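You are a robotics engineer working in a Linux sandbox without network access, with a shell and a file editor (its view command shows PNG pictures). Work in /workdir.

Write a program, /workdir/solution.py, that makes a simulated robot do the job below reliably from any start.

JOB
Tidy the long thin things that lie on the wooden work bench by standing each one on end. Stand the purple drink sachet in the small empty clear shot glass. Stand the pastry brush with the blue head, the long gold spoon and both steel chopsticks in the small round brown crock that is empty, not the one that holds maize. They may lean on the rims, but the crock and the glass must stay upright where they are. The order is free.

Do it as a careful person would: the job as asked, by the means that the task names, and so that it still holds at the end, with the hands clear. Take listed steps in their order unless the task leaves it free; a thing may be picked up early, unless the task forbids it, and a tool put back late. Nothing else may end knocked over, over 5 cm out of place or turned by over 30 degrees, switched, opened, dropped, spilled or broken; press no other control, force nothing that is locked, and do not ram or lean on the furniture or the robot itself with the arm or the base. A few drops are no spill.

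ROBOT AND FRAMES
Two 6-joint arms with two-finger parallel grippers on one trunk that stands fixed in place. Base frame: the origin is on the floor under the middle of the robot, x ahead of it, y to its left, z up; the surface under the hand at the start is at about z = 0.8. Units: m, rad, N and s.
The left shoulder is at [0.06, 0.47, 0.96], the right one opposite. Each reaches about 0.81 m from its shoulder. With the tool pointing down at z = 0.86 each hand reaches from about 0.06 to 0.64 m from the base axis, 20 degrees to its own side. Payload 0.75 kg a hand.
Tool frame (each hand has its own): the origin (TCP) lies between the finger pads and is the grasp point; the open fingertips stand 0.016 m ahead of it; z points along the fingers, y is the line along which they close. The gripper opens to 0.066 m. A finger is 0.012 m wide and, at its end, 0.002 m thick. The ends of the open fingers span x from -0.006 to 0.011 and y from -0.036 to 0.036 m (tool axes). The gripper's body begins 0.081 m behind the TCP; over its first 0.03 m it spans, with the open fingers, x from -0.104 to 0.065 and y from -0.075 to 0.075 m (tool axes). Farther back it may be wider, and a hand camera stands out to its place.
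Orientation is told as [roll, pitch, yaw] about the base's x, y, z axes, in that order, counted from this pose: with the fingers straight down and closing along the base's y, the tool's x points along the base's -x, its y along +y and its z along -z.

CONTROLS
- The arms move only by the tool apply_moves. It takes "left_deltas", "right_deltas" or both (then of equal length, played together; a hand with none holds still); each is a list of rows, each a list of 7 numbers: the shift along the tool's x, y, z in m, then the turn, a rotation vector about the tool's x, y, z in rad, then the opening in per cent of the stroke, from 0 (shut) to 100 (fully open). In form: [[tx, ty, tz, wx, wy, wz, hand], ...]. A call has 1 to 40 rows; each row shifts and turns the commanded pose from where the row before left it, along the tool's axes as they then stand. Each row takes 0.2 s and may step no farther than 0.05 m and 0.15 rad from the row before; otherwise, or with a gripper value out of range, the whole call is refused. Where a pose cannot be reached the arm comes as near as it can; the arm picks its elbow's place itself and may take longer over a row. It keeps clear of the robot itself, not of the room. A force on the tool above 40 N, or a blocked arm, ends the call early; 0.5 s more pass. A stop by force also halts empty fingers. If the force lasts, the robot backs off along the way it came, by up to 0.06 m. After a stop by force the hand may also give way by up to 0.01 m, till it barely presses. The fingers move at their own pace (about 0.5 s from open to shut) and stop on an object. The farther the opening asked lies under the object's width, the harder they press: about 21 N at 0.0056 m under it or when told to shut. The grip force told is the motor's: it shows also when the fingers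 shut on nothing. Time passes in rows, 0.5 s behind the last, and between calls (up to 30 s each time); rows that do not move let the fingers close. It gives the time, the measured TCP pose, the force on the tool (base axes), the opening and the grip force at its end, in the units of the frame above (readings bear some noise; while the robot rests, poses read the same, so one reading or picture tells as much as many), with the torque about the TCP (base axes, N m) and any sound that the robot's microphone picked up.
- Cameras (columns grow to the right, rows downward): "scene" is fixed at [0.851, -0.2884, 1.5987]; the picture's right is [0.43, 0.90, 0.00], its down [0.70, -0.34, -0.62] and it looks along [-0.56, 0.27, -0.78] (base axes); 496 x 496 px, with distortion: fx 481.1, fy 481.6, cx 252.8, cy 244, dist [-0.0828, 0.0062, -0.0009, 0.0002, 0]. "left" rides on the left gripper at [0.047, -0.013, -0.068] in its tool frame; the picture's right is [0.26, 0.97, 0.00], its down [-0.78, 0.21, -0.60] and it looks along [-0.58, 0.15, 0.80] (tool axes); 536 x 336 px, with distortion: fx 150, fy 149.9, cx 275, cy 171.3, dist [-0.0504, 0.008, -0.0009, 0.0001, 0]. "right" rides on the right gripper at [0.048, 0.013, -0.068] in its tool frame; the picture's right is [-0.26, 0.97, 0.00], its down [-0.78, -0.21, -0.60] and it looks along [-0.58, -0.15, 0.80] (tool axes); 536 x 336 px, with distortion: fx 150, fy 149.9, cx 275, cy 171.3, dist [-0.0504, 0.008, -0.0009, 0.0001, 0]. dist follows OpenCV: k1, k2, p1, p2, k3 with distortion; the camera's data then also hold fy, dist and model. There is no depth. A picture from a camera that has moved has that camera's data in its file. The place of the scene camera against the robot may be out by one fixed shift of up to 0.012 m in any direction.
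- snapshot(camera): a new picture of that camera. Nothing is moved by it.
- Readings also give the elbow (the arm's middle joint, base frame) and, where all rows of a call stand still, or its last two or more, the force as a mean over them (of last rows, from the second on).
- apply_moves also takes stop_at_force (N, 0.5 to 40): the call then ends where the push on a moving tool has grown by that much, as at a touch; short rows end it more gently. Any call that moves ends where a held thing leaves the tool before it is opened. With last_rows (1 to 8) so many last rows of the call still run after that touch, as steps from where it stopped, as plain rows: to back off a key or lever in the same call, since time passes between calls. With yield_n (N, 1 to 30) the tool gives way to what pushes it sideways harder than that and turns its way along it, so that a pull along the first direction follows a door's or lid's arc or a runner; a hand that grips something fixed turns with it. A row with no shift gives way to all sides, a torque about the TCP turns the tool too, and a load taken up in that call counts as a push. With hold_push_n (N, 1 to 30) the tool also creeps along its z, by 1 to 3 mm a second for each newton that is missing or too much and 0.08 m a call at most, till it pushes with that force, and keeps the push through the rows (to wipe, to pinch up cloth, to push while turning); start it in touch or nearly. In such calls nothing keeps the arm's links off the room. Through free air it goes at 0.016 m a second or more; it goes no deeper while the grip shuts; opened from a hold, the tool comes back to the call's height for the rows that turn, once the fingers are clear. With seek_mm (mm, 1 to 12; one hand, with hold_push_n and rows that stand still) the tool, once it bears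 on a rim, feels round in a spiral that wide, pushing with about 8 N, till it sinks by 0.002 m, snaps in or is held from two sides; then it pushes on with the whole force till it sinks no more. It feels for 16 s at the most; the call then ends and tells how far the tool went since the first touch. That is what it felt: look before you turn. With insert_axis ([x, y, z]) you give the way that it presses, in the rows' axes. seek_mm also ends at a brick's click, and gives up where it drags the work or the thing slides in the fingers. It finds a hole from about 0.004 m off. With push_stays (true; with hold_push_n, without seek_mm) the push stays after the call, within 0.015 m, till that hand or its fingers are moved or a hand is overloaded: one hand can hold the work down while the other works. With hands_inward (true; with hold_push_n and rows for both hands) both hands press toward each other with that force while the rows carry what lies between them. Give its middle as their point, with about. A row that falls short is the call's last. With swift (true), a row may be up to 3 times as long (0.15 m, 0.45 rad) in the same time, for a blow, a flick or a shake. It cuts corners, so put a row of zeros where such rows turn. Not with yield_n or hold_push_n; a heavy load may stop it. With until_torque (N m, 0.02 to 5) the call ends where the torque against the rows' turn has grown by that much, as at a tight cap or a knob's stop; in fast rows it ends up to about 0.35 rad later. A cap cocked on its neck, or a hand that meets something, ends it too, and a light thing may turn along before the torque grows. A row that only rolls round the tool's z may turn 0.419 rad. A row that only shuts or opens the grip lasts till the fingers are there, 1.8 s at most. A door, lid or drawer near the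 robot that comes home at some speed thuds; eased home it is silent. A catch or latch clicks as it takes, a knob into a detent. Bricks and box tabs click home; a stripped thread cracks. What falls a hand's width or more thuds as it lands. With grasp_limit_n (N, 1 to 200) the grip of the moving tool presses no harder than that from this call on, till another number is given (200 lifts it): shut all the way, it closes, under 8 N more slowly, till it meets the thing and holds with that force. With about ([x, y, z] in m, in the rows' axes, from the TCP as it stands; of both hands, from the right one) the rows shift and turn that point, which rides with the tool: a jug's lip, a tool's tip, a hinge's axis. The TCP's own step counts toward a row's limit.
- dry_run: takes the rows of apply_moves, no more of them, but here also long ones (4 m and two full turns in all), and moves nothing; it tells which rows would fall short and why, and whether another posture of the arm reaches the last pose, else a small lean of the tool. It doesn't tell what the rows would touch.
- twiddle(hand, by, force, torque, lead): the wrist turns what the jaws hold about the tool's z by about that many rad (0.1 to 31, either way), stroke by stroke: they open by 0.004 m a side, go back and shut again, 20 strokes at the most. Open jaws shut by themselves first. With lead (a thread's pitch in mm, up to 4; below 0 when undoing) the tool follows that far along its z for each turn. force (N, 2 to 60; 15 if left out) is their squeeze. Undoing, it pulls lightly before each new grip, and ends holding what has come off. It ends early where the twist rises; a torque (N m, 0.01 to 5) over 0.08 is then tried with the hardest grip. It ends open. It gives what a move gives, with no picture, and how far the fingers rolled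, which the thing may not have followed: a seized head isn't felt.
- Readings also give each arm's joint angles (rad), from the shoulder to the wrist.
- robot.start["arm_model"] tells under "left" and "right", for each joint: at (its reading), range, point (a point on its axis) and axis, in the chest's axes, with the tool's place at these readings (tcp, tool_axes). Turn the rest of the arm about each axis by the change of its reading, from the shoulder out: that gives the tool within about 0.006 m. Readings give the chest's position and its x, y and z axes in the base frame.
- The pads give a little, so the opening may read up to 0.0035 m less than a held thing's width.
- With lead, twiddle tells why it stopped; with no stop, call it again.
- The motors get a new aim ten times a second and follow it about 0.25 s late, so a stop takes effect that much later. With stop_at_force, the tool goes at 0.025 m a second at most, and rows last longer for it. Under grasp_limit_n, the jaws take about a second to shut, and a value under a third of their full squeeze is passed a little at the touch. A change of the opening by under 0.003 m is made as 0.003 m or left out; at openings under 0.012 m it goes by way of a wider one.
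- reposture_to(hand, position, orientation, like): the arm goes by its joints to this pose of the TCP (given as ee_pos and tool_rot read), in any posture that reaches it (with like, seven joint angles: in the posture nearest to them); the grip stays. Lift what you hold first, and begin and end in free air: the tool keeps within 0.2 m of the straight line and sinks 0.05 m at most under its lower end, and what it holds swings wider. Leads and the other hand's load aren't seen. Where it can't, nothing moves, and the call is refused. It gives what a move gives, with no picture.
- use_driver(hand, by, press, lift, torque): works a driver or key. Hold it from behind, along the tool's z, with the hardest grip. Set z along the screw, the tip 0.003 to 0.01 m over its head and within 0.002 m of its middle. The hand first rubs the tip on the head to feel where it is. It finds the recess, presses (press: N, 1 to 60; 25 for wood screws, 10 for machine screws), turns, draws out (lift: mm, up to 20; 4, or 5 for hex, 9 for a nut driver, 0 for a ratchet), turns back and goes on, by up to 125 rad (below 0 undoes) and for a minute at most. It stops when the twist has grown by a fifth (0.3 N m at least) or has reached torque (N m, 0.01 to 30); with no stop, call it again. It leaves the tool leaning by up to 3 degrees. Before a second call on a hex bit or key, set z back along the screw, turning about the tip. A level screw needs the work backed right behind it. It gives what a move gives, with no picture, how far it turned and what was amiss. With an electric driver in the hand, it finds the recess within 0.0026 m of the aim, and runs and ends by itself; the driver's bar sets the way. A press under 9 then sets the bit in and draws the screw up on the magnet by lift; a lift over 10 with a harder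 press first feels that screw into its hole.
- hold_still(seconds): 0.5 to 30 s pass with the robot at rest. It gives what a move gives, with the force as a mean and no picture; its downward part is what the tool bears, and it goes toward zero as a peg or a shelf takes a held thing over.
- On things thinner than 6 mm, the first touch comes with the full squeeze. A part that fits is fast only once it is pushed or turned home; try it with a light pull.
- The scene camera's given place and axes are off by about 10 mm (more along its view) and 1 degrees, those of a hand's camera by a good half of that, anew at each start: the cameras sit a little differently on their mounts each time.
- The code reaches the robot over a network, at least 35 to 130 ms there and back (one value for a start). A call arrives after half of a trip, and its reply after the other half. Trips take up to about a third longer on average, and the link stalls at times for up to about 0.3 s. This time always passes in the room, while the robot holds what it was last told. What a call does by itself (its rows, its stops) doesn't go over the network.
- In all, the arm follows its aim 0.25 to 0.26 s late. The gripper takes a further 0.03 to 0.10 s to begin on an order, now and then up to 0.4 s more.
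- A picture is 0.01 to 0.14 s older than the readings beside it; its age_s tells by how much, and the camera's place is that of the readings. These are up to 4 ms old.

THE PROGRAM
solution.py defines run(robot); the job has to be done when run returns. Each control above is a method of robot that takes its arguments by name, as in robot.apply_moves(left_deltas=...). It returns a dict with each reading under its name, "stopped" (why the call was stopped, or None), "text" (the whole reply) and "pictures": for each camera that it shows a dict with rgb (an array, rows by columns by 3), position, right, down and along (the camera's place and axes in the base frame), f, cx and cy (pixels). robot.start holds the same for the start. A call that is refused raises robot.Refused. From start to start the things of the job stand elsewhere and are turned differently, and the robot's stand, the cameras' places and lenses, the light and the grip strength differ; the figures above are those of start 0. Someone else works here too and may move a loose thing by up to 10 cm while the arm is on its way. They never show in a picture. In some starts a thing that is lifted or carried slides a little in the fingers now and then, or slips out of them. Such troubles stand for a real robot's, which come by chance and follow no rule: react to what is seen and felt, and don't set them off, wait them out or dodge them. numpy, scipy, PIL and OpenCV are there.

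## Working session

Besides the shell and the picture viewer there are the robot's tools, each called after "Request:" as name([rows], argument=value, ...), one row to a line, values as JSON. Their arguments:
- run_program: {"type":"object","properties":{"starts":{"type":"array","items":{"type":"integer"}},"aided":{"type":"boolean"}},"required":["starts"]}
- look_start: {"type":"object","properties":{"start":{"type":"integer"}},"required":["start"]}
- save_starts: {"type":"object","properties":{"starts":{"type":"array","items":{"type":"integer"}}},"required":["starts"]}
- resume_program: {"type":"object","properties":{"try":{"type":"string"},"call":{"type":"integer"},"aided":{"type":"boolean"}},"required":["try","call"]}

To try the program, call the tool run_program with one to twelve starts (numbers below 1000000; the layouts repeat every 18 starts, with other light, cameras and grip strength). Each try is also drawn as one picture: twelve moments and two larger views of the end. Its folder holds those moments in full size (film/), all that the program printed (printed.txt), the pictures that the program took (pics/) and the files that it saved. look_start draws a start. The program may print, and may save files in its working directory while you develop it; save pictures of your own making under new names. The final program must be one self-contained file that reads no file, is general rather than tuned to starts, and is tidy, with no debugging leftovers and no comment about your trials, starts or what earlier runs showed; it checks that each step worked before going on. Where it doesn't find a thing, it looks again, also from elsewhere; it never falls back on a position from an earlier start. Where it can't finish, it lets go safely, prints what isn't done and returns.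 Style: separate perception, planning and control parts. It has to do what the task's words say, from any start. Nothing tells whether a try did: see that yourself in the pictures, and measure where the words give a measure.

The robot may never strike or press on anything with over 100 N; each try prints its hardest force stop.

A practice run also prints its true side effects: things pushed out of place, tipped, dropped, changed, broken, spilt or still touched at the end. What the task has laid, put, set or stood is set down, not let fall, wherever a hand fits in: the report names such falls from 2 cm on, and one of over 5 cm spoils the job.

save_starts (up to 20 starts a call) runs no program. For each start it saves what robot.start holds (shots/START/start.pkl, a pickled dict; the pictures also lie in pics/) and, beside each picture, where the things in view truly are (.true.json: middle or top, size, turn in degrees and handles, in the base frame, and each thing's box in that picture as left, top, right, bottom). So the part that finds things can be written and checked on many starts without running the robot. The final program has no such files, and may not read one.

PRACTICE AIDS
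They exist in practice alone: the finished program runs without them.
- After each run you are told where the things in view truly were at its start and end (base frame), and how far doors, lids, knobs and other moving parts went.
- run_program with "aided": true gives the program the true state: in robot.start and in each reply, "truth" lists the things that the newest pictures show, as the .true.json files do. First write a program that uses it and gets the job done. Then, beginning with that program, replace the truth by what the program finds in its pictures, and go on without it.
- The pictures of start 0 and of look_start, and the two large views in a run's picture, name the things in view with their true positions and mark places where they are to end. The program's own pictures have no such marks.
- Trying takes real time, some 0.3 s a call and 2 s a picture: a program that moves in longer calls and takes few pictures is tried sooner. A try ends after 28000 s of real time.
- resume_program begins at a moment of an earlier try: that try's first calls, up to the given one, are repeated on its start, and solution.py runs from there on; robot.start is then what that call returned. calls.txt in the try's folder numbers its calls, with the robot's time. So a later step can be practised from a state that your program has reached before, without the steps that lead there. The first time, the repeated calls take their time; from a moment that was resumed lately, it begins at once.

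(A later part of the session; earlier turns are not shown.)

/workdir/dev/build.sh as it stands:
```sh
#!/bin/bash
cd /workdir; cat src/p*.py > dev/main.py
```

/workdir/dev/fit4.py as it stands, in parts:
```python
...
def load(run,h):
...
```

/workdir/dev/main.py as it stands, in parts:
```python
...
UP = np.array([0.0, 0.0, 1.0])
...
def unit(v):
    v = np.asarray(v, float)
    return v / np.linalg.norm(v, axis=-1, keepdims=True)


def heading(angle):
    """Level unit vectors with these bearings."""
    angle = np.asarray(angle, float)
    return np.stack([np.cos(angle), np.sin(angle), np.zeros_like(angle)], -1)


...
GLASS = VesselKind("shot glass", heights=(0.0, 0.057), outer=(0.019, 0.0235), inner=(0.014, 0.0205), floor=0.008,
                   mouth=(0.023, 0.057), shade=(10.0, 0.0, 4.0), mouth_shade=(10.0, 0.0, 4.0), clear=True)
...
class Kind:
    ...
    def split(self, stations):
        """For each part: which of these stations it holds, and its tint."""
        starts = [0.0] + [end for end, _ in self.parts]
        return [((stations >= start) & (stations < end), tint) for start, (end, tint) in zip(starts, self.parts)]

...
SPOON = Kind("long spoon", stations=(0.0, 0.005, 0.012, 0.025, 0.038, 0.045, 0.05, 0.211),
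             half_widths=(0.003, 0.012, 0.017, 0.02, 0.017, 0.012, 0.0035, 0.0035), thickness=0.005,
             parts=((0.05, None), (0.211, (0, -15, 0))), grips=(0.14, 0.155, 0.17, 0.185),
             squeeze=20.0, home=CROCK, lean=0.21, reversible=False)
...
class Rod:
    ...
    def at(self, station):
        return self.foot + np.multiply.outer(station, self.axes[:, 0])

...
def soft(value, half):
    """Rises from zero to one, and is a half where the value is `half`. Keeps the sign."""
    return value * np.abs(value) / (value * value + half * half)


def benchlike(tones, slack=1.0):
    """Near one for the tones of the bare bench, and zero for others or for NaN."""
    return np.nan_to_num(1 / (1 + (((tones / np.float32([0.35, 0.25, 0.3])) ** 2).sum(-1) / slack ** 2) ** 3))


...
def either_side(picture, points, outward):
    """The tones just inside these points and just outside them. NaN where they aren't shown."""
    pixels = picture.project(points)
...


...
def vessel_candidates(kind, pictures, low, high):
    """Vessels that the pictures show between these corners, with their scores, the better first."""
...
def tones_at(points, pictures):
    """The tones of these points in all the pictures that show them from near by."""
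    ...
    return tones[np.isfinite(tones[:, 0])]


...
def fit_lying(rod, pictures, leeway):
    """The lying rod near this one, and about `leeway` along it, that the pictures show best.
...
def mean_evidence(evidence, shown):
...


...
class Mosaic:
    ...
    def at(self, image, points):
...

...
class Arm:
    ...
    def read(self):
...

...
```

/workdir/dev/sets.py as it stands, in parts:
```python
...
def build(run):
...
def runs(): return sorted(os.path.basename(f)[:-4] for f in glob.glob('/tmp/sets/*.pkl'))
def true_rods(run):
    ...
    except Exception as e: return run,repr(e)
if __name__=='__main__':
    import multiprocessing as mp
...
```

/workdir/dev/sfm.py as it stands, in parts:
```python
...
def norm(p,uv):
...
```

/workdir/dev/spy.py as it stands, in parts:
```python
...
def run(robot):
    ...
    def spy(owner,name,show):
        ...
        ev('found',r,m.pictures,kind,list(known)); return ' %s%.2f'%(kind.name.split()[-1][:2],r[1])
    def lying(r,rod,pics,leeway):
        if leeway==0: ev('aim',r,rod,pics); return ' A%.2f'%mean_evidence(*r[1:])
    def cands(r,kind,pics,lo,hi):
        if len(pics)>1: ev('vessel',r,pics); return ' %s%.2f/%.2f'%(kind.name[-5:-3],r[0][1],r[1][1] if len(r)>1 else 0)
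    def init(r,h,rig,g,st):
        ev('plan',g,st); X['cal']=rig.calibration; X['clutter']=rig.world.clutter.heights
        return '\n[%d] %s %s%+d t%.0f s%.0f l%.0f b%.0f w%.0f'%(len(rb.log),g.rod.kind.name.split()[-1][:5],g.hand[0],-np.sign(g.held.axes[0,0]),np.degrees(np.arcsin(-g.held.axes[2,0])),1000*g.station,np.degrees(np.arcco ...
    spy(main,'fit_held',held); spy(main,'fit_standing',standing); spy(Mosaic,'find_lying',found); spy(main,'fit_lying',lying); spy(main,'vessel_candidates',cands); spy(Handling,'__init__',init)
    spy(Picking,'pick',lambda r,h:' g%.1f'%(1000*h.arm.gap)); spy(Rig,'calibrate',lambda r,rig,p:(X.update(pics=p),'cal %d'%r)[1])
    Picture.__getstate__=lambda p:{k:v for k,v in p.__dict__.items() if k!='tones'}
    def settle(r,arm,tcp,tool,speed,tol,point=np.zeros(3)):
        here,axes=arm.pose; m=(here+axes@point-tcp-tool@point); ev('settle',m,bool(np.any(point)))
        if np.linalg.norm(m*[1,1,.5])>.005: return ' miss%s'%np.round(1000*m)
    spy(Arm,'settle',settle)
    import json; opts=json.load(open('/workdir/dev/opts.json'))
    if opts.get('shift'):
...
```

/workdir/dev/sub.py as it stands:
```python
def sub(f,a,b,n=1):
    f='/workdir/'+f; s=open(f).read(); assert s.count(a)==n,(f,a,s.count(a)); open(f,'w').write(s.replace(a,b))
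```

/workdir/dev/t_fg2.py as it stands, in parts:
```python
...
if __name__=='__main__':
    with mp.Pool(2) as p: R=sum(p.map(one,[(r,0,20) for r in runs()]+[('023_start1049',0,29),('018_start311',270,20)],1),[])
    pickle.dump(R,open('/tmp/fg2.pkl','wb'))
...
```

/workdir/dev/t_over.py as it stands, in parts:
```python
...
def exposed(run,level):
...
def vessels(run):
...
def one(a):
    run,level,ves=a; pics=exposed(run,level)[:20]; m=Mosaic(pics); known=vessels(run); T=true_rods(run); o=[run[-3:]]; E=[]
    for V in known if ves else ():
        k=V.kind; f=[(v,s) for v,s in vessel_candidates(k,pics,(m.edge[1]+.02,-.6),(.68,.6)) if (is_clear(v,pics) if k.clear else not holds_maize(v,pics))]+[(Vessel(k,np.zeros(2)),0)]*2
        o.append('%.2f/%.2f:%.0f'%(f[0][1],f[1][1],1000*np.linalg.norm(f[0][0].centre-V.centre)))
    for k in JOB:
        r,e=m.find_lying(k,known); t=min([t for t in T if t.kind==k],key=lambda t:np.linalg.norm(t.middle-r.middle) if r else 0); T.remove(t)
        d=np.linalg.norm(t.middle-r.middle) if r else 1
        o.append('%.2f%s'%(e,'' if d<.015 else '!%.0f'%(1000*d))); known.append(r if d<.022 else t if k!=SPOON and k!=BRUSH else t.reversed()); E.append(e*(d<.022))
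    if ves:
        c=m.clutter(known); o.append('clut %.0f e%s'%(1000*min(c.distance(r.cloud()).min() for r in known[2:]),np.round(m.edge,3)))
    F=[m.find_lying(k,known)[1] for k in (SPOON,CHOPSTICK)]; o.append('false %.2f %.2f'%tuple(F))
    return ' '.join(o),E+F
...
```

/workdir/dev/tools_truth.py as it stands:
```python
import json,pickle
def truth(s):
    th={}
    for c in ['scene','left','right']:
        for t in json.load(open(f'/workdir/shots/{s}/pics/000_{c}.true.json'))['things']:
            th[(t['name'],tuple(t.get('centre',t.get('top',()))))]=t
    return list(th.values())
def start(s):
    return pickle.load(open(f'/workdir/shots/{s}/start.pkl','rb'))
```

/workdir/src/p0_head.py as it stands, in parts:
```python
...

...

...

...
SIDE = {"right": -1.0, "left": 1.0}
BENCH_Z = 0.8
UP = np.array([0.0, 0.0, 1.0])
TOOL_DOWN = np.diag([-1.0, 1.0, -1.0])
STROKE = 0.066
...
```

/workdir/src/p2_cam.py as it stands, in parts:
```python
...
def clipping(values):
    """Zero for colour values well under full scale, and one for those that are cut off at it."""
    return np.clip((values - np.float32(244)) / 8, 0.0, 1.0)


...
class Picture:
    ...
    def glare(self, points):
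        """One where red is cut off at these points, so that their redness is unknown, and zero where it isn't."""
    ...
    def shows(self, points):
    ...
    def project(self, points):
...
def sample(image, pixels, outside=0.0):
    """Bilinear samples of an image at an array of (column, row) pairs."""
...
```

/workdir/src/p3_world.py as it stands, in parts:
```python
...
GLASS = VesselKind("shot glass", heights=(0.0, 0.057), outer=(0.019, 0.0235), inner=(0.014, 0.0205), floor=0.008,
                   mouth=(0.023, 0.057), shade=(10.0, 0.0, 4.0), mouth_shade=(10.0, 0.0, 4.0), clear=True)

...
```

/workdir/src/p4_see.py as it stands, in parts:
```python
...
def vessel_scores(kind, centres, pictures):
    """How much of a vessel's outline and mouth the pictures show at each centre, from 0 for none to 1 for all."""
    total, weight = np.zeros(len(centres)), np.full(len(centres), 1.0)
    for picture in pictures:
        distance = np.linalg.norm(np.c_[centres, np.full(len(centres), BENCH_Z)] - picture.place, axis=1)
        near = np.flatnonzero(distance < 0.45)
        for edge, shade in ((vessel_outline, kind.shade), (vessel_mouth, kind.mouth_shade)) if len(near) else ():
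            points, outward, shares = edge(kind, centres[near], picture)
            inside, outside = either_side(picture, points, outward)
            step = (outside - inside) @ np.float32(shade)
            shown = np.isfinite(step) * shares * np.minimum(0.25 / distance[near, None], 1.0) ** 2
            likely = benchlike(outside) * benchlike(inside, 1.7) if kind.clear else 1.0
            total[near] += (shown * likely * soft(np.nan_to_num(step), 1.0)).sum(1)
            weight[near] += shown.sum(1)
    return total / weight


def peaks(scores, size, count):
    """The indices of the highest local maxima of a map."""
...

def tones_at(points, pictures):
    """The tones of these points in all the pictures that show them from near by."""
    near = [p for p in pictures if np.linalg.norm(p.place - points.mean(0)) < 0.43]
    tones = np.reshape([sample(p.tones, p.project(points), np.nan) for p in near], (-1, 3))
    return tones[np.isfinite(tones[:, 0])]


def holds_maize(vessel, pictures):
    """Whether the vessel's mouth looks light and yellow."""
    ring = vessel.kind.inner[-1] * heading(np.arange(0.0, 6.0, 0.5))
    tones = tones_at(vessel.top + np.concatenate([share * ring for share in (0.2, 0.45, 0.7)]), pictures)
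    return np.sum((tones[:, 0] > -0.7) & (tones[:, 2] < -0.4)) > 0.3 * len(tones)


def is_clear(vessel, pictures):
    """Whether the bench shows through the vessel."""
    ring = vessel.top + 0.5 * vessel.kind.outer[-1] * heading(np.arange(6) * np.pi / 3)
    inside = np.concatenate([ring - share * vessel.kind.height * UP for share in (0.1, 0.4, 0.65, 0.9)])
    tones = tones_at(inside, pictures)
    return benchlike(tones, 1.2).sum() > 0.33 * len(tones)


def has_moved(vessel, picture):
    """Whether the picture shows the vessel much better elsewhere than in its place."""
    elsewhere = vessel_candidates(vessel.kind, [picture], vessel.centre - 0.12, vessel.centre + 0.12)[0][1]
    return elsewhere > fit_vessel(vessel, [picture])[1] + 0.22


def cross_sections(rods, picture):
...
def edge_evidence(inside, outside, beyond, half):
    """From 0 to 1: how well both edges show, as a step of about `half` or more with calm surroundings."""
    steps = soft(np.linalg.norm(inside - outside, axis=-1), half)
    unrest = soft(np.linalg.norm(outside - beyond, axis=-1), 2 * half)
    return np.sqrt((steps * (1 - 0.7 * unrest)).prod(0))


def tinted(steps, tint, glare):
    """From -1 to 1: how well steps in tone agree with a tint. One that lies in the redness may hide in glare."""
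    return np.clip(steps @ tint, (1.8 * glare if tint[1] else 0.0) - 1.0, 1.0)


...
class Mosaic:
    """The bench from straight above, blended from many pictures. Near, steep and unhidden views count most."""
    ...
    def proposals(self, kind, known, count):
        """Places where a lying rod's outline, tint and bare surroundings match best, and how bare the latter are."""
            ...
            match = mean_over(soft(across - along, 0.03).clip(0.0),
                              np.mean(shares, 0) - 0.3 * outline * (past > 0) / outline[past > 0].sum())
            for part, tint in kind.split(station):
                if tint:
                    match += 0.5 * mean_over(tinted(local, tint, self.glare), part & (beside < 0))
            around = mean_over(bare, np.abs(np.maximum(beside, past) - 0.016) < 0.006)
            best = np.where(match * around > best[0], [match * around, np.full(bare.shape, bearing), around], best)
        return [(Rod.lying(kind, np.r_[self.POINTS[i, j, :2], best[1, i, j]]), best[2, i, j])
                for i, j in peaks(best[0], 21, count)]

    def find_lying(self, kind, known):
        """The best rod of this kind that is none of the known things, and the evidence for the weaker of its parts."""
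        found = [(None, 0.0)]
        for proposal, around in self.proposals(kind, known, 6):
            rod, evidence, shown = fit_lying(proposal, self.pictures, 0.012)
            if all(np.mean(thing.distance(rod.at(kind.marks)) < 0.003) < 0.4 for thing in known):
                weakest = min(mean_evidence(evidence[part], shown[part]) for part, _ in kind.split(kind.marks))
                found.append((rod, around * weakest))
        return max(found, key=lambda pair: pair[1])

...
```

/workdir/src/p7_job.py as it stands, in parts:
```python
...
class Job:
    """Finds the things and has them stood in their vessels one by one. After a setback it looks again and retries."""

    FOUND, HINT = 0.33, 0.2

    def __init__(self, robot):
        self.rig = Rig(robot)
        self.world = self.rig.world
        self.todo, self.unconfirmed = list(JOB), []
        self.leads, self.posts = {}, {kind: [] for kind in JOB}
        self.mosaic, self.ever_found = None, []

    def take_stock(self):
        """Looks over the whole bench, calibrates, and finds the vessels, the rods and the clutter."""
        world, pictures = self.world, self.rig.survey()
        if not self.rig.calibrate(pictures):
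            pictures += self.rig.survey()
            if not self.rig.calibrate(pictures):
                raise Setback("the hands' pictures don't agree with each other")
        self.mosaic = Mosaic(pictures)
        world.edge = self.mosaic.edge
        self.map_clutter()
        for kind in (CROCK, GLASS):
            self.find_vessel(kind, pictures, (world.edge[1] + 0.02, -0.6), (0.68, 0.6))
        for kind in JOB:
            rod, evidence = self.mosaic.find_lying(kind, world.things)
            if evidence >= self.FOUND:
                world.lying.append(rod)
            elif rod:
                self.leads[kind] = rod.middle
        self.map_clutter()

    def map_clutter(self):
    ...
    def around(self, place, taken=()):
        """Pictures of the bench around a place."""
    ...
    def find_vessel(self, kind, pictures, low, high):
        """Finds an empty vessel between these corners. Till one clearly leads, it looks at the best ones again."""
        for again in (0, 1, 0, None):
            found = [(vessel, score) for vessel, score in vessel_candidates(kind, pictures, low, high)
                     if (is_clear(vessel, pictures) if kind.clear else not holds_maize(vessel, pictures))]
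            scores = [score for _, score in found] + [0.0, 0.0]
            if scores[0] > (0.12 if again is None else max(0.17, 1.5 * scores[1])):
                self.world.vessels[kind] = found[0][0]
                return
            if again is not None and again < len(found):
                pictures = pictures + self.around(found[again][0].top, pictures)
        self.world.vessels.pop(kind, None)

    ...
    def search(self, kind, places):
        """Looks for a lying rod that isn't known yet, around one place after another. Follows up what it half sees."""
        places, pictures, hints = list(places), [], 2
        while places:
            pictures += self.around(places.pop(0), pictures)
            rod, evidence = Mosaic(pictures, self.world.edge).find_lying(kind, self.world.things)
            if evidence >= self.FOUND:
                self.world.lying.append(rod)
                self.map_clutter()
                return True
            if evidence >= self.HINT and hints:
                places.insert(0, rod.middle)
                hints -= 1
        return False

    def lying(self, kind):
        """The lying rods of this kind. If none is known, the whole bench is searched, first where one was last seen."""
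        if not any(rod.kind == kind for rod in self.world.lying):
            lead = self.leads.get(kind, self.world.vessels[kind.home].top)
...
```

```bash
cd /workdir/dev; export OMP_NUM_THREADS=1; cat > t_fg3.py <<'EOF'
from t_over import *
def one(a):
    run,level,cnt=a; pics=exposed(run,level)[:cnt]; V=vessels(run)[1]; out=[]
    C=[]
    for kind in (GLASS,replace(GLASS,shade=(10,10,0),mouth_shade=(10,10,0))):
        C+=[v for v,s in vessel_candidates(kind,pics,(.32,-.6),(.68,.6))]
    for v in C:
        ring=v.top+0.5*v.kind.outer[-1]*heading(np.arange(6)*np.pi/3)
        inside=np.concatenate([ring-share*v.kind.height*UP for share in (0.1,0.4,0.65,0.9)]); t=tones_at(inside,pics)
        rows=[]; steps=[]
        for p in pics:
            d=np.linalg.norm(np.r_[v.centre,.8]-p.place)
            if d>.45: continue
            a,b=either_side(p,inside,inside-inside.mean(0)); steps+=list(np.linalg.norm(a-b,axis=-1))
            for e,edge in enumerate((vessel_outline,vessel_mouth)):
                P,O,S=edge(GLASS,v.centre[None],p); a,b=either_side(p,P,O)
                rows.append(np.c_[a[0],b[0],(np.ones(P.shape[:2])*S)[0]*min(.25/d,1)**2,np.full(P.shape[1],e)])
        if not rows: continue
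        A=np.vstack(rows); out.append((np.linalg.norm(v.centre-V.centre)<.015,A[np.isfinite(A).all(1)],benchlike(t,1.2).mean(),np.nanmedian(steps),v.centre))
    return '%s/%d/%d'%(run[9:],level,cnt),out
if __name__=='__main__':
    with mp.Pool(2) as p: R=p.map(one,[(r,0,20) for r in runs()]+[('023_start1049',0,29)]+[(r,265,20) for r in runs() if r[-3:] in('311','293','298','102','106')],1)
    pickle.dump(R,open('/tmp/fg3.pkl','wb'))
EOF
time python t_fg3.py 2>&1 | grep -v -i warn
cat > t_fg4.py <<'EOF'
from sets import *
R=pickle.load(open('/tmp/fg3.pkl','rb'))
def ev(shade,base,rough,clear=.33,s2=1.7):
    o=[]
    for n,C in R:
        T=F=1e-3
        for true,A,c,r,_ in C:
            if not c>clear: continue
            i,u,w=A[:,:3],A[:,3:6],A[:,6]; bo=benchlike(u)
            s=(w*bo*benchlike(i,s2)*soft((u-i)@shade,1.)).sum()/(1+(w*(base+(1-base)*bo)).sum())
            if rough: s*=1/(1+(r/rough)**6)
            if true: T=max(T,s)
            else: F=max(F,s)
        o.append((T/F,T,F,n))
    o.sort(); return 'ratio %.2f(%s) %.2f %.2f med %.2f  Tmin %.2f Fmax %.2f'%(o[0][0],o[0][3],o[1][0],o[3][0],o[len(o)//2][0],min(x[1] for x in o),max(x[2] for x in o))
for sh in ((10,0,4),(10,0,0),(10,5,0),(10,10,0),(10,15,0),(10,10,-3),(6,6,0),(15,15,0)):
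    for base,rough in ((1,0),(1,.14),(.5,.14)): print(sh,base,rough,ev(np.array(sh),base,rough))
EOF
python t_fg4.py
```

```text
(10, 0, 4) 1 0 ratio 1.33(1049/0/29) 1.50 1.60 med 2.23  Tmin 0.15 Fmax 0.16
(10, 0, 4) 1 0.14 ratio 1.88(311/265/20) 1.93 2.01 med 2.84  Tmin 0.13 Fmax 0.12
(10, 0, 4) 0.5 0.14 ratio 1.74(1040/0/20) 1.85 2.02 med 2.60  Tmin 0.19 Fmax 0.16
(10, 0, 0) 1 0 ratio 1.32(311/265/20) 1.33 1.64 med 2.22  Tmin 0.15 Fmax 0.14
(10, 0, 0) 1 0.14 ratio 2.10(1049/0/29) 2.19 2.21 med 2.84  Tmin 0.13 Fmax 0.12
(10, 0, 0) 0.5 0.14 ratio 1.80(1048/0/20) 1.93 1.98 med 2.80  Tmin 0.17 Fmax 0.15
(10, 5, 0) 1 0 ratio 1.24(311/265/20) 1.33 1.62 med 2.37  Tmin 0.14 Fmax 0.14
(10, 5, 0) 1 0.14 ratio 2.07(1049/0/29) 2.19 2.25 med 3.13  Tmin 0.12 Fmax 0.11
(10, 5, 0) 0.5 0.14 ratio 1.78(1048/0/20) 2.14 2.20 med 2.97  Tmin 0.15 Fmax 0.14
(10, 10, 0) 1 0 ratio 1.14(311/265/20) 1.24 1.62 med 2.63  Tmin 0.12 Fmax 0.14
(10, 10, 0) 1 0.14 ratio 1.95(106/265/20) 1.98 2.22 med 3.46  Tmin 0.10 Fmax 0.11
(10, 10, 0) 0.5 0.14 ratio 1.87(106/265/20) 1.89 2.35 med 3.12  Tmin 0.13 Fmax 0.12
(10, 15, 0) 1 0 ratio 0.97(311/265/20) 1.12 1.51 med 2.72  Tmin 0.08 Fmax 0.13
(10, 15, 0) 1 0.14 ratio 1.55(106/265/20) 1.57 1.97 med 3.47  Tmin 0.07 Fmax 0.11
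(10, 15, 0) 0.5 0.14 ratio 1.48(106/265/20) 1.66 2.13 med 3.03  Tmin 0.08 Fmax 0.12
(10, 10, -3) 1 0 ratio 0.65(311/265/20) 1.04 1.32 med 2.38  Tmin 0.06 Fmax 0.14
(10, 10, -3) 1 0.14 ratio 1.21(106/265/20) 1.33 1.84 med 3.16  Tmin 0.05 Fmax 0.11
(10, 10, -3) 0.5 0.14 ratio 1.16(106/265/20) 1.27 1.96 med 2.91  Tmin 0.07 Fmax 0.12
(6, 6, 0) 1 0 ratio 0.99(311/265/20) 1.11 1.57 med 2.51  Tmin 0.07 Fmax 0.11
(6, 6, 0) 1 0.14 ratio 1.74(106/265/20) 1.83 2.13 med 3.23  Tmin 0.06 Fmax 0.08
(6, 6, 0) 0.5 0.14 ratio 1.67(106/265/20) 1.92 2.13 med 3.05  Tmin 0.08 Fmax 0.08
(15, 15, 0) 1 0 ratio 1.25(311/265/20) 1.32 1.68 med 2.62  Tmin 0.15 Fmax 0.16
(15, 15, 0) 1 0.14 ratio 1.86(311/265/20) 2.05 2.08 med 3.54  Tmin 0.13 Fmax 0.14
(15, 15, 0) 0.5 0.14 ratio 1.94(1048/0/20) 2.00 2.32 med 3.07  Tmin 0.16 Fmax 0.16
real	2m46.915s
user	5m25.558s
sys	0m0.890s
```

```bash
cd /workdir/dev; export OMP_NUM_THREADS=1; sed -i '/^for sh in/,$d' t_fg4.py; python - <<'EOF'
from t_fg4 import *
for sh in ((13,6,0),(14,7,1),(16,8,0)):
    for base,rough,c in ((1,.14,.33),(1,.14,.25),(.75,.14,.3)): print(sh,base,rough,c,ev(np.array(sh),base,rough,c))
EOF
cat > t_false2.py <<'EOF'
from sets import *
rows=[]
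for run in sys.argv[1:]:
    s,log,x=pickle.load(open(f'/workdir/runs/{run}/log.pkl','rb'))
    for e in x['ev']:
        if e[0]=='found' and e[5]==SPOON and e[3][1]>.24:
            rod,pics=e[3][0],e[4]; r,ev,sh=fit_lying(rod,pics,0.002)
            print(run,len(pics),'%.2f'%e[3][1],rod.place,[round(float(mean_evidence(ev[p],sh[p])),2) for p,_ in SPOON.split(SPOON.marks)])
            near=sorted(pics,key=lambda p:-p.shows(rod.at(SPOON.marks)).mean()/np.linalg.norm(p.place-rod.middle)**3)[:3]
            S,A=np.meshgrid(np.arange(-.03,.24,.0007),np.arange(-.035,.035,.0007)); G=rod.foot+S[...,None]*rod.axes[:,0]+A[...,None]*rod.axes[:,1]
            rows.append(np.hstack([sample(p.rgb,p.project(G)) for p in near]))
cv2.imwrite('../pics/false3.png',np.vstack(rows)[...,::-1])
EOF
python t_false2.py 023_start8 023_start1040 023_start1049 023_start308
```

```text
(13, 6, 0) 1 0.14 0.33 ratio 2.06(1049/0/29) 2.09 2.28 med 3.19  Tmin 0.14 Fmax 0.13
(13, 6, 0) 1 0.14 0.25 ratio 2.06(1049/0/29) 2.09 2.28 med 3.19  Tmin 0.14 Fmax 0.13
(13, 6, 0) 0.75 0.14 0.3 ratio 2.07(1048/0/20) 2.18 2.25 med 3.15  Tmin 0.16 Fmax 0.14
(14, 7, 1) 1 0.14 0.33 ratio 1.96(311/265/20) 1.97 2.45 med 3.20  Tmin 0.15 Fmax 0.14
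(14, 7, 1) 1 0.14 0.25 ratio 1.96(311/265/20) 1.97 2.45 med 3.20  Tmin 0.15 Fmax 0.14
(14, 7, 1) 0.75 0.14 0.3 ratio 2.05(311/265/20) 2.18 2.25 med 3.17  Tmin 0.17 Fmax 0.14
(16, 8, 0) 1 0.14 0.33 ratio 1.89(311/265/20) 1.90 2.37 med 3.16  Tmin 0.15 Fmax 0.15
(16, 8, 0) 1 0.14 0.25 ratio 1.89(311/265/20) 1.90 2.37 med 3.16  Tmin 0.15 Fmax 0.15
(16, 8, 0) 0.75 0.14 0.3 ratio 2.03(311/265/20) 2.10 2.19 med 3.21  Tmin 0.17 Fmax 0.15
023_start8 20 0.50 [ 0.501  0.465 -0.642] [0.5, 0.52]
023_start8 3 0.40 [ 0.497 -0.257 -1.544] [0.4, 0.41]
023_start8 9 0.26 [ 0.565 -0.476 -1.605] [0.19, 0.15]
023_start1040 20 0.47 [0.503 0.352 2.976] [0.49, 0.68]
023_start1040 3 0.26 [0.509 0.003 1.488] [0.41, 0.28]
023_start1049 20 0.49 [ 0.416  0.425 -1.118] [0.49, 0.56]
023_start1049 3 0.27 [0.386 0.403 1.596] [0.28, 0.28]
023_start308 20 0.40 [0.428 0.403 2.524] [0.42, 0.5]
```

View /workdir/pics/false3.png

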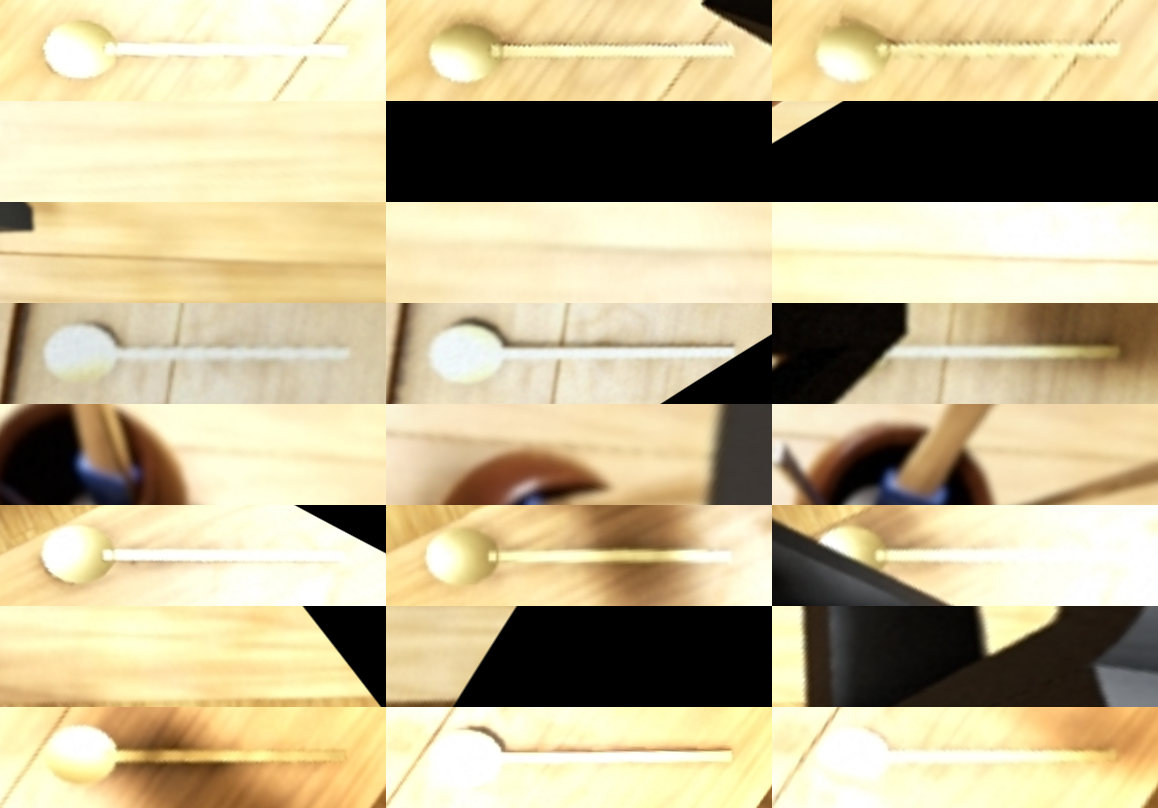

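```bash
cd /workdir/dev; export OMP_NUM_THREADS=1; python - <<'EOF'
from sub import sub
sub('src/p3_world.py',"shade=(10.0, 0.0, 4.0), mouth_shade=(10.0, 0.0, 4.0)","shade=(13.0, 6.0, 0.0), mouth_shade=(13.0, 6.0, 0.0)")
sub('src/p4_see.py','''            likely = benchlike(outside) * benchlike(inside, 1.7) if kind.clear else 1.0
            total[near] += (shown * likely * soft(np.nan_to_num(step), 1.0)).sum(1)
            weight[near] += shown.sum(1)
''','''            backed, through = (benchlike(outside), benchlike(inside, 1.7)) if kind.clear else (1.0, 1.0)
            total[near] += (shown * backed * through * soft(np.nan_to_num(step), 1.0)).sum(1)
            weight[near] += (shown * (0.75 + 0.25 * backed)).sum(1)
''')
s=open('/workdir/src/p4_see.py').read(); a=s.index('def tones_at('); b=s.index('def has_moved(')
s=s[:a]+'''def tones_at(points, pictures):
    """The tones at these points, and how much they change there, in all the pictures that show them from near by."""
    near = [p for p in pictures if np.linalg.norm(p.place - points.mean(0)) < 0.43]
    pairs = np.reshape([np.stack(either_side(p, points, points - points.mean(0)), 1) for p in near], (-1, 2, 3))
    pairs = pairs[np.isfinite(pairs).all((1, 2))]
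    return pairs.mean(1), np.linalg.norm(pairs[:, 0] - pairs[:, 1], axis=1)


def emptiness(vessel, pictures):
    """From 0 to 1. The bench shows smoothly through an empty glass, and an empty crock's mouth isn't light yellow."""
    ring = vessel.kind.inner[-1] * heading(np.arange(8) * np.pi / 4)
    if not vessel.kind.clear:
        tones, _ = tones_at(vessel.top + np.concatenate([share * ring for share in (0.2, 0.45, 0.7)]), pictures)
        return float(np.sum((tones[:, 0] > -0.7) & (tones[:, 2] < -0.4)) <= 0.3 * len(tones))
    inside = [0.55 * ring - share * vessel.kind.height * UP for share in (0.1, 0.4, 0.65, 0.9)]
    tones, changes = tones_at(vessel.top + np.concatenate(inside), pictures)
    if benchlike(tones, 1.2).sum() <= 0.3 * len(tones):
        return 0.0
    return 1 / (1 + (np.median(changes) / 0.14) ** 6)


def empty_vessels(kind, pictures, low, high):
    """The candidates between these corners that look empty, with their scores, the better first."""
    found = [(v, score * emptiness(v, pictures)) for v, score in vessel_candidates(kind, pictures, low, high)]
    return sorted([pair for pair in found if pair[1] > 0], key=lambda pair: -pair[1])


'''+s[b:]; open('/workdir/src/p4_see.py','w').write(s)
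sub('src/p7_job.py','''            found = [(vessel, score) for vessel, score in vessel_candidates(kind, pictures, low, high)
                     if (is_clear(vessel, pictures) if kind.clear else not holds_maize(vessel, pictures))]
''','''            found = empty_vessels(kind, pictures, low, high)
''')
sub('dev/t_over.py',"[(v,s) for v,s in vessel_candidates(k,pics,(m.edge[1]+.02,-.6),(.68,.6)) if (is_clear(v,pics) if k.clear else not holds_maize(v,pics))]","empty_vessels(k,pics,(m.edge[1]+.02,-.6),(.68,.6))")
sub('dev/spy.py',"spy(main,'vessel_candidates',cands)","spy(main,'empty_vessels',cands)")
sub('dev/spy.py',"if len(pics)>1: ev('vessel'","if r: ev('vessel'")
EOF
sh build.sh
cat > t_sp2.py <<'EOF'
"""True and false spoon evidence on real bright pictures, for variants."""
from t_over import *
def cases():
    if os.path.exists('/tmp/spcases.pkl'): return pickle.load(open('/tmp/spcases.pkl','rb'))
    C=[]
    for d in sorted(glob.glob('/workdir/runs/023*')):
        s,log,x=pickle.load(open(d+'/log.pkl','rb')); F=[e for e in x['ev'] if e[0]=='found']; S=[e for e in F if e[5]==SPOON]; e=S[0]; edge=Mosaic(e[4]).edge
        C.append(('T',e[4],e[6],e[3][0],edge)); C.append(('F',e[4],F[4][6]+[F[4][3][0]],None,edge))
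        for e in S[1:3]+[F[-1]]: C.append(('F',e[4],e[6],None,edge))
    pics=build('018_start308'); rod=C[[i for i,c in enumerate(C) if c[0]=='T'][4]]; edge=rod[4]; rod=rod[3]
    for a in (170,338,407): C.append(('T',[p for p in pics if p.call>=a][:3],vessels('018_start308')+[r for r in true_rods('018_start308') if r.kind!=SPOON],rod,edge))
    rod=fit_lying(rod,pics,.01)[0]; C.append(('A',[p for p in pics if p.shows(rod.at(SPOON.marks)).mean()>.6 and np.linalg.norm(p.place-rod.middle)<.3],None,rod,None))
    pickle.dump(C,open('/tmp/spcases.pkl','wb')); return C
C=cases()
def one(a):
    i,(lo,w,floor,pale)=a; kind,pics,known,rod,edge=C[i]
    main.clipping=lambda v:np.clip((v-np.float32(lo))/w,0,1)
    main.tinted=lambda st,t,g:np.clip(st@t+(g*(floor+st@np.float32(pale)) if t[1] else 0),-1,1)
    for p in pics: p.__dict__.pop('tones',0)
    if kind=='A': return [mean_evidence(*fit_lying(rod,[p],0.)[1:]) for p in pics]
    r,e=Mosaic(pics,edge).find_lying(SPOON,known)
    return e if kind=='F' or np.linalg.norm(r.middle-rod.middle)<.02 else -e
if __name__=='__main__':
    for v in eval(sys.argv[1]):
        with mp.Pool(2) as p: R=p.map(one,[(i,v) for i in range(len(C))],1)
        g=lambda k:[r for r,c in zip(R,C) if c[0]==k]
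        print(v,'T',np.round(g('T'),2),'F',np.round(sorted(g('F'))[::-1][:4],2),'A',np.round(np.sort(g('A')[0]),2),flush=True)
EOF
time python t_sp2.py "[(244,8,.8,(0,0,0)),(228,26,.8,(0,0,0)),(228,26,.4,(8,0,2)),(228,26,.1,(8,0,2)),(238,16,.4,(8,0,2))]"
```

```text
(244, 8, 0.8, (0, 0, 0)) T [ 0.48  0.45  0.49  0.46  0.39  0.49 -0.29 -0.2  -0.34] F [0.35 0.32 0.27 0.26] A [0.27 0.48 0.49 0.49 0.5  0.51 0.52 0.53 0.55 0.56 0.58 0.63 0.63]
(228, 26, 0.8, (0, 0, 0)) T [ 0.47  0.44  0.49  0.46  0.39  0.5  -0.31 -0.18 -0.35] F [0.35 0.3  0.26 0.25] A [0.26 0.46 0.48 0.49 0.5  0.51 0.51 0.53 0.55 0.56 0.61 0.63 0.66]
(228, 26, 0.4, (8, 0, 2)) T [ 0.47  0.44  0.49  0.47  0.4   0.5  -0.17 -0.1  -0.37] F [0.34 0.31 0.3  0.27] A [0.   0.   0.15 0.48 0.5  0.51 0.51 0.52 0.54 0.55 0.61 0.63 0.66]
(228, 26, 0.1, (8, 0, 2)) T [ 0.47  0.44  0.48  0.46  0.4   0.5  -0.16 -0.05 -0.36] F [0.3  0.28 0.26 0.26] A [0.   0.   0.13 0.46 0.46 0.47 0.48 0.49 0.51 0.55 0.6  0.63 0.66]
(238, 16, 0.4, (8, 0, 2)) T [ 0.48  0.44  0.49  0.47  0.38  0.5   0.23 -0.1  -0.36] F [0.34 0.27 0.26 0.25] A [0.   0.   0.15 0.48 0.49 0.51 0.51 0.52 0.52 0.55 0.59 0.63 0.63]
real	7m26.797s
user	14m29.244s
sys	0m5.398s
```

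```bash
cd /workdir/dev; export OMP_NUM_THREADS=1; python - <<'EOF'
from sub import sub
sub('src/p2_cam.py',"(values - np.float32(244)) / 8","(values - np.float32(232)) / 21")
sub('src/p4_see.py','''One that lies in the redness may hide in glare."""
    return np.clip(steps @ tint, (1.8 * glare if tint[1] else 0.0) - 1.0, 1.0)''','''Glare hides redness, and leaves gold merely pale."""
    least = glare * np.clip(1.5 + steps @ (8, 0, 2), 1.5, 2.0) - 1.0 if tint[1] else -1.0
    return np.clip(steps @ tint, least, 1.0)''')
EOF
sh build.sh; cat > t_sp3.py <<'EOF'
from t_sp2 import *
def one(i):
    kind,pics,known,rod,edge=C[i]
    if kind=='A': return 'A %s'%np.round(np.sort([mean_evidence(*fit_lying(rod,[p],0.)[1:]) for p in pics]),2),None
    r,e=Mosaic(pics,edge).find_lying(SPOON,known); P=lambda r:(lambda _,ev,sh:[round(float(mean_evidence(ev[p],sh[p])),2) for p,_ in SPOON.split(SPOON.marks)])(*fit_lying(r,pics,0.002))
    ok=kind=='T' and np.linalg.norm(r.middle-rod.middle)<.02
    if ok or (kind=='F' and e<.25): return '%s%.2f'%(kind,e),None
    near=sorted(pics,key=lambda p:-p.shows(r.at(SPOON.marks)).mean()/np.linalg.norm(p.place-r.middle)**3)[:3]
    S,A=np.meshgrid(np.arange(-.03,.24,.0007),np.arange(-.035,.035,.0007)); G=r.foot+S[...,None]*r.axes[:,0]+A[...,None]*r.axes[:,1]
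    return '\n%d %s n%d %.2f %s %s true %s\n'%(i,kind,len(pics),e,r.place,P(r),rod and P(rod)),np.hstack([sample(p.rgb,p.project(G)) for p in near])
if __name__=='__main__':
    with mp.Pool(2) as p: R=p.map(one,range(len(C)),1)
    print(*[r[0] for r in R]); I=[r[1] for r in R if r[1] is not None]
    if I: cv2.imwrite('../pics/%s.png'%sys.argv[1],np.vstack(I)[...,::-1])
EOF
python t_sp3.py false4
```

```text
T0.47 F0.20 F0.12 F0.16 T0.44 F0.19 F0.23 
7 F n3 0.27 [ 0.346  0.237 -1.578] [0.32, 0.27] true None
 T0.49 F0.14 F0.22 
11 F n3 0.26 [0.36  0.552 1.611] [0.39, 0.29] true None
 T0.46 F0.20 F0.22 F0.05 T0.40 F0.21 F0.14 
19 F n3 0.34 [ 0.345  0.235 -1.589] [0.35, 0.36] true None
 T0.50 
21 F n20 0.26 [ 0.545  0.681 -1.59 ] [0.36, 0.31] true None
 F0.13 F0.14 F0.18 T0.23 
26 T n3 0.10 [0.567 0.124 1.527] [0.29, 0.08] true [0.35, 0.5]
 
27 T n3 0.37 [0.724 0.162 1.566] [0.5, 0.57] true [0.38, 0.6]
 A [0.28 0.29 0.32 0.5  0.52 0.52 0.52 0.55 0.55 0.57 0.62 0.63 0.66]
```

View /workdir/pics/false4.png

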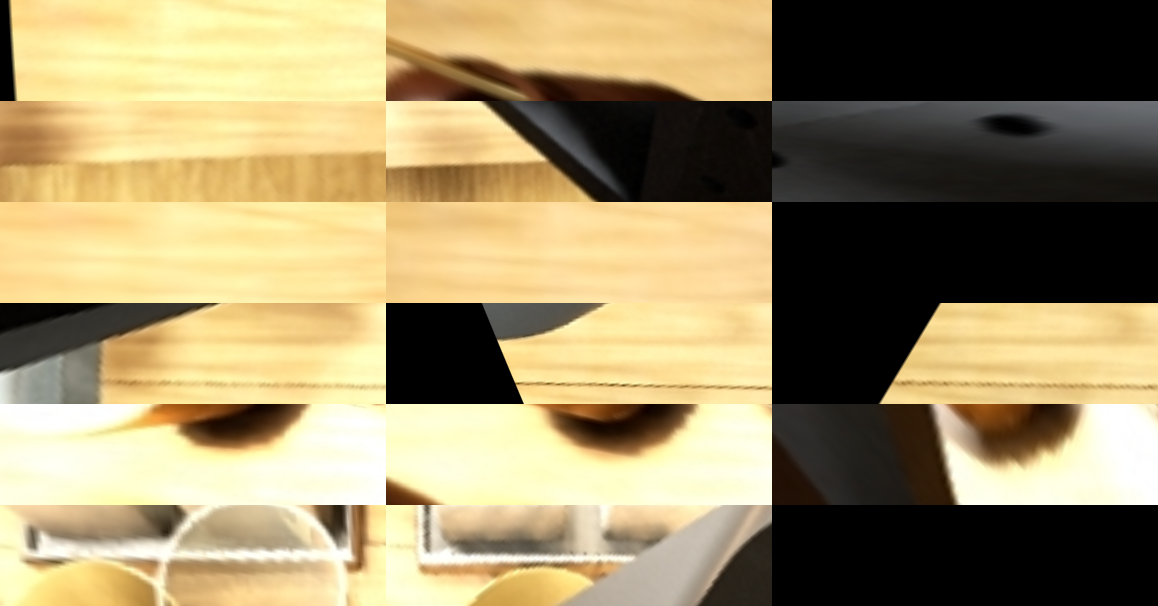

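```bash
cd /workdir/dev; export OMP_NUM_THREADS=1; python - <<'EOF'
from sub import sub
sub('src/p4_see.py',"steps = soft(np.linalg.norm(inside - outside, axis=-1), half)","steps = soft(((inside - outside) ** 2).sum(-1), half ** 2)")
sub('src/p0_head.py',"BENCH_Z = 0.8\n","BENCH_Z = 0.8\nREACH = (0.68, 0.6)\n")
sub('src/p7_job.py',"(world.edge[1] + 0.02, -0.6), (0.68, 0.6))","(world.edge[1] + 0.02, -REACH[1]), REACH)")
sub('src/p4_see.py',"for i, j in peaks(best[0], 21, count)]","for i, j in peaks(best[0] * (np.abs(self.POINTS[..., :2]) < REACH).all(-1), 21, count)]")
sub('src/p4_see.py',"self.proposals(kind, known, 6)","self.proposals(kind, known, 8)")
sub('src/p7_job.py','''        """Looks for a lying rod that isn't known yet, around one place after another. Follows up what it half sees."""
        places, pictures, hints = list(places), [], 2
        while places:
            pictures += self.around(places.pop(0), pictures)
            rod, evidence = Mosaic(pictures, self.world.edge).find_lying(kind, self.world.things)
            if evidence >= self.FOUND:
                self.world.lying.append(rod)
                self.map_clutter()
                return True
            if evidence >= self.HINT and hints:
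                places.insert(0, rod.middle)
                hints -= 1
''','''        """Looks for a lying rod that isn't known yet, around one place after another.

        What it half sees it looks at from new places, and takes for true only if it is still there.
        """
        places, pictures, hints = list(places), [], []
        while places:
            pictures += self.around(places.pop(0), pictures)
            rod, evidence = Mosaic(pictures, self.world.edge).find_lying(kind, self.world.things)
            again = rod and any(np.linalg.norm(rod.middle - hint) < 0.03 for hint in hints)
            if evidence >= (self.FOUND if again else self.SURE):
                self.world.lying.append(rod)
                self.map_clutter()
                return True
            if evidence >= (self.HINT if len(hints) < 2 else self.FOUND) and len(hints) < 5:
                hints.append(rod.middle)
                places.insert(0, rod.middle)
''')
sub('src/p7_job.py',"FOUND, HINT = 0.33, 0.2","SURE, FOUND, HINT = 0.45, 0.33, 0.2")
EOF
sh build.sh; python t_sp3.py false5; time python t_over.py q 0
```

```text
T0.51 F0.07 F0.11 F0.08 T0.48 F0.12 F0.21 F0.21 T0.54 F0.16 F0.19 
11 F n3 0.26 [0.361 0.554 1.616] [0.36, 0.27] true None
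 T0.49 F0.20 F0.10 F0.05 T0.42 F0.13 F0.08 
19 F n3 0.31 [ 0.345  0.235 -1.591] [0.35, 0.31] true None
 T0.53 F0.22 F0.09 F0.12 F0.13 T0.20 T0.24 
27 T n3 0.18 [ 0.549 -0.194 -1.139] [0.39, 0.29] true [0.41, 0.66]
 A [0.05 0.32 0.35 0.53 0.55 0.56 0.57 0.58 0.59 0.62 0.67 0.69 0.72]
Still running in the background as job /tmp/bash_jobs.1000/f9081fc029fc (pid 4798).
```

```bash
cd /workdir/dev; export OMP_NUM_THREADS=1; python - <<'EOF'
from t_sp2 import *
ims=[]
for i in (25,26,27):
    kind,pics,known,rod,edge=C[i]; m=Mosaic(pics,edge)
    print([(np.round(r.place,2).tolist(),round(float(a),2)) for r,a in m.proposals(SPOON,known,30) if np.linalg.norm(r.middle-rod.middle)<.08], [k for k,(r,a) in enumerate(m.proposals(SPOON,known,30)) if np.linalg.norm(r.middle-rod.middle)<.08])
    sl=np.s_[30:200,460:660]
    ims.append(np.vstack([np.clip(128+m.tones[sl]*300,0,255),np.repeat(m.bare[sl][...,None]*255,3,2)]))
cv2.imwrite('../pics/mos308.png',cv2.resize(np.hstack(ims).astype(np.uint8),None,fx=2,fy=2)[...,::-1])
EOF
cat /tmp/bash_jobs.1000/f9081fc029fc/stdout | tail -1
```

```text
[([0.43, 0.41, 2.53], 1.0), ([0.4, 0.33, 0.48], 0.9)] [0, 27]
[([0.43, 0.4, 2.53], 0.81), ([0.4, 0.42, -0.61], 0.77), ([0.5, 0.4, -1.57], 0.99)] [7, 8, 14]
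[([0.41, 0.38, 2.88], 0.93)] [4]
0 min [0.47  0.396 0.402 0.446 0.431] 3rd [0.523 0.426 0.419 0.573 0.453] med [0.555 0.496 0.526 0.669 0.538] false [0.23  0.214]
```

View /workdir/pics/mos308.png

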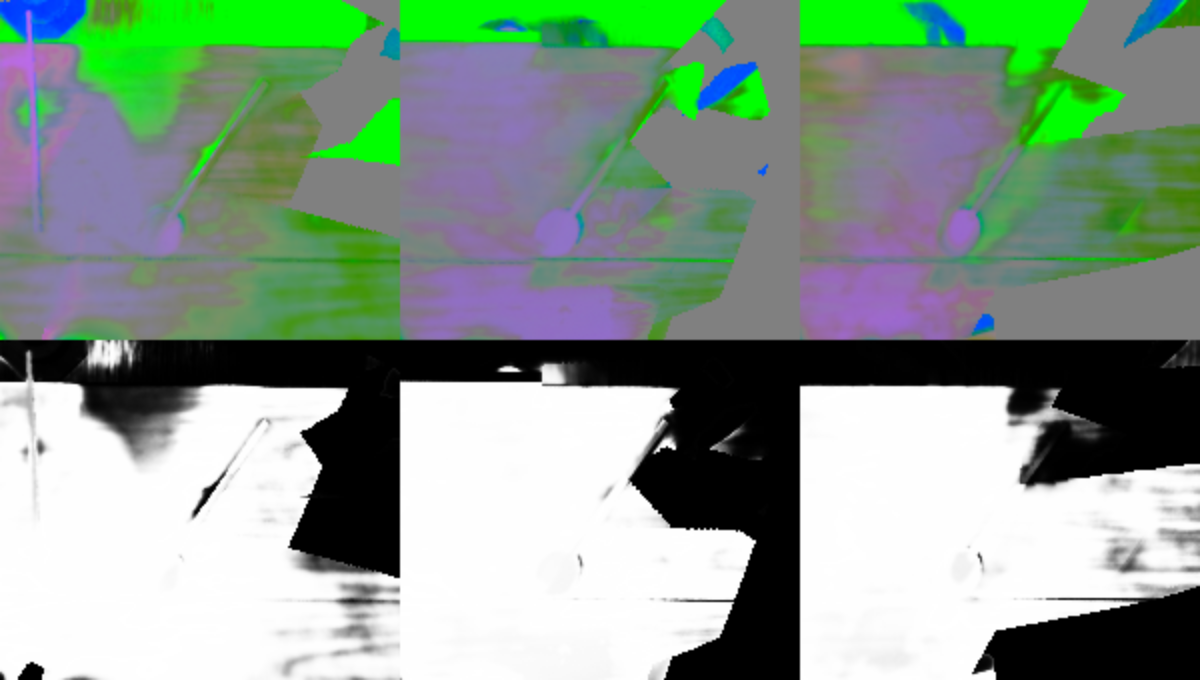

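```bash
cd /workdir/dev; export OMP_NUM_THREADS=1; python - <<'EOF'
from t_over import *
rows=[]
for run,k,sel in (('018_start311',1,slice(20,28)),):
    pics=build(run); V=vessels(run)[k]; print([(p.call,p.hand[0]) for p in pics[sel]])
    for p in pics[sel]:
        c=V.top+.04*UP; d=unit(c-p.place); a=unit(np.cross(d,UP)); b=np.cross(d,a); X,Y=np.meshgrid(*[np.linspace(-.12,.12,240)]*2)
        rows.append(sample(p.rgb,p.project(c+X[...,None]*a+Y[...,None]*b)))
pics=build('018_start308'); V=vessels('018_start308')[0]
same=[i for i in range(21,len(pics)) if np.linalg.norm(pics[i].place-pics[i-1].place)<.002]; print([(i,pics[i].call) for i in same])
for i in [same[-6]-1,same[-5],same[-4],same[-3]-1,same[-3],same[-2],same[-1]]:
    p=pics[i]; c=V.top+.04*UP; d=unit(c-p.place); a=unit(np.cross(d,UP)); b=np.cross(d,a); X,Y=np.meshgrid(*[np.linspace(-.14,.14,240)]*2)
    rows.append(sample(p.rgb,p.project(c+X[...,None]*a+Y[...,None]*b)))
cv2.imwrite('../pics/unconf.png',np.vstack([np.hstack(rows[i:i+5]) for i in (0,5,10)])[...,::-1])
EOF
```

```text
[(61, 'r'), (70, 'l'), (77, 'l'), (79, 'l'), (85, 'l'), (88, 'l'), (92, 'l'), (94, 'l')]
[(26, 88), (27, 90), (28, 95), (29, 99), (32, 118), (33, 124), (34, 127), (64, 211), (65, 217), (66, 220), (75, 251), (76, 256), (77, 258), (78, 264), (79, 267)]
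```

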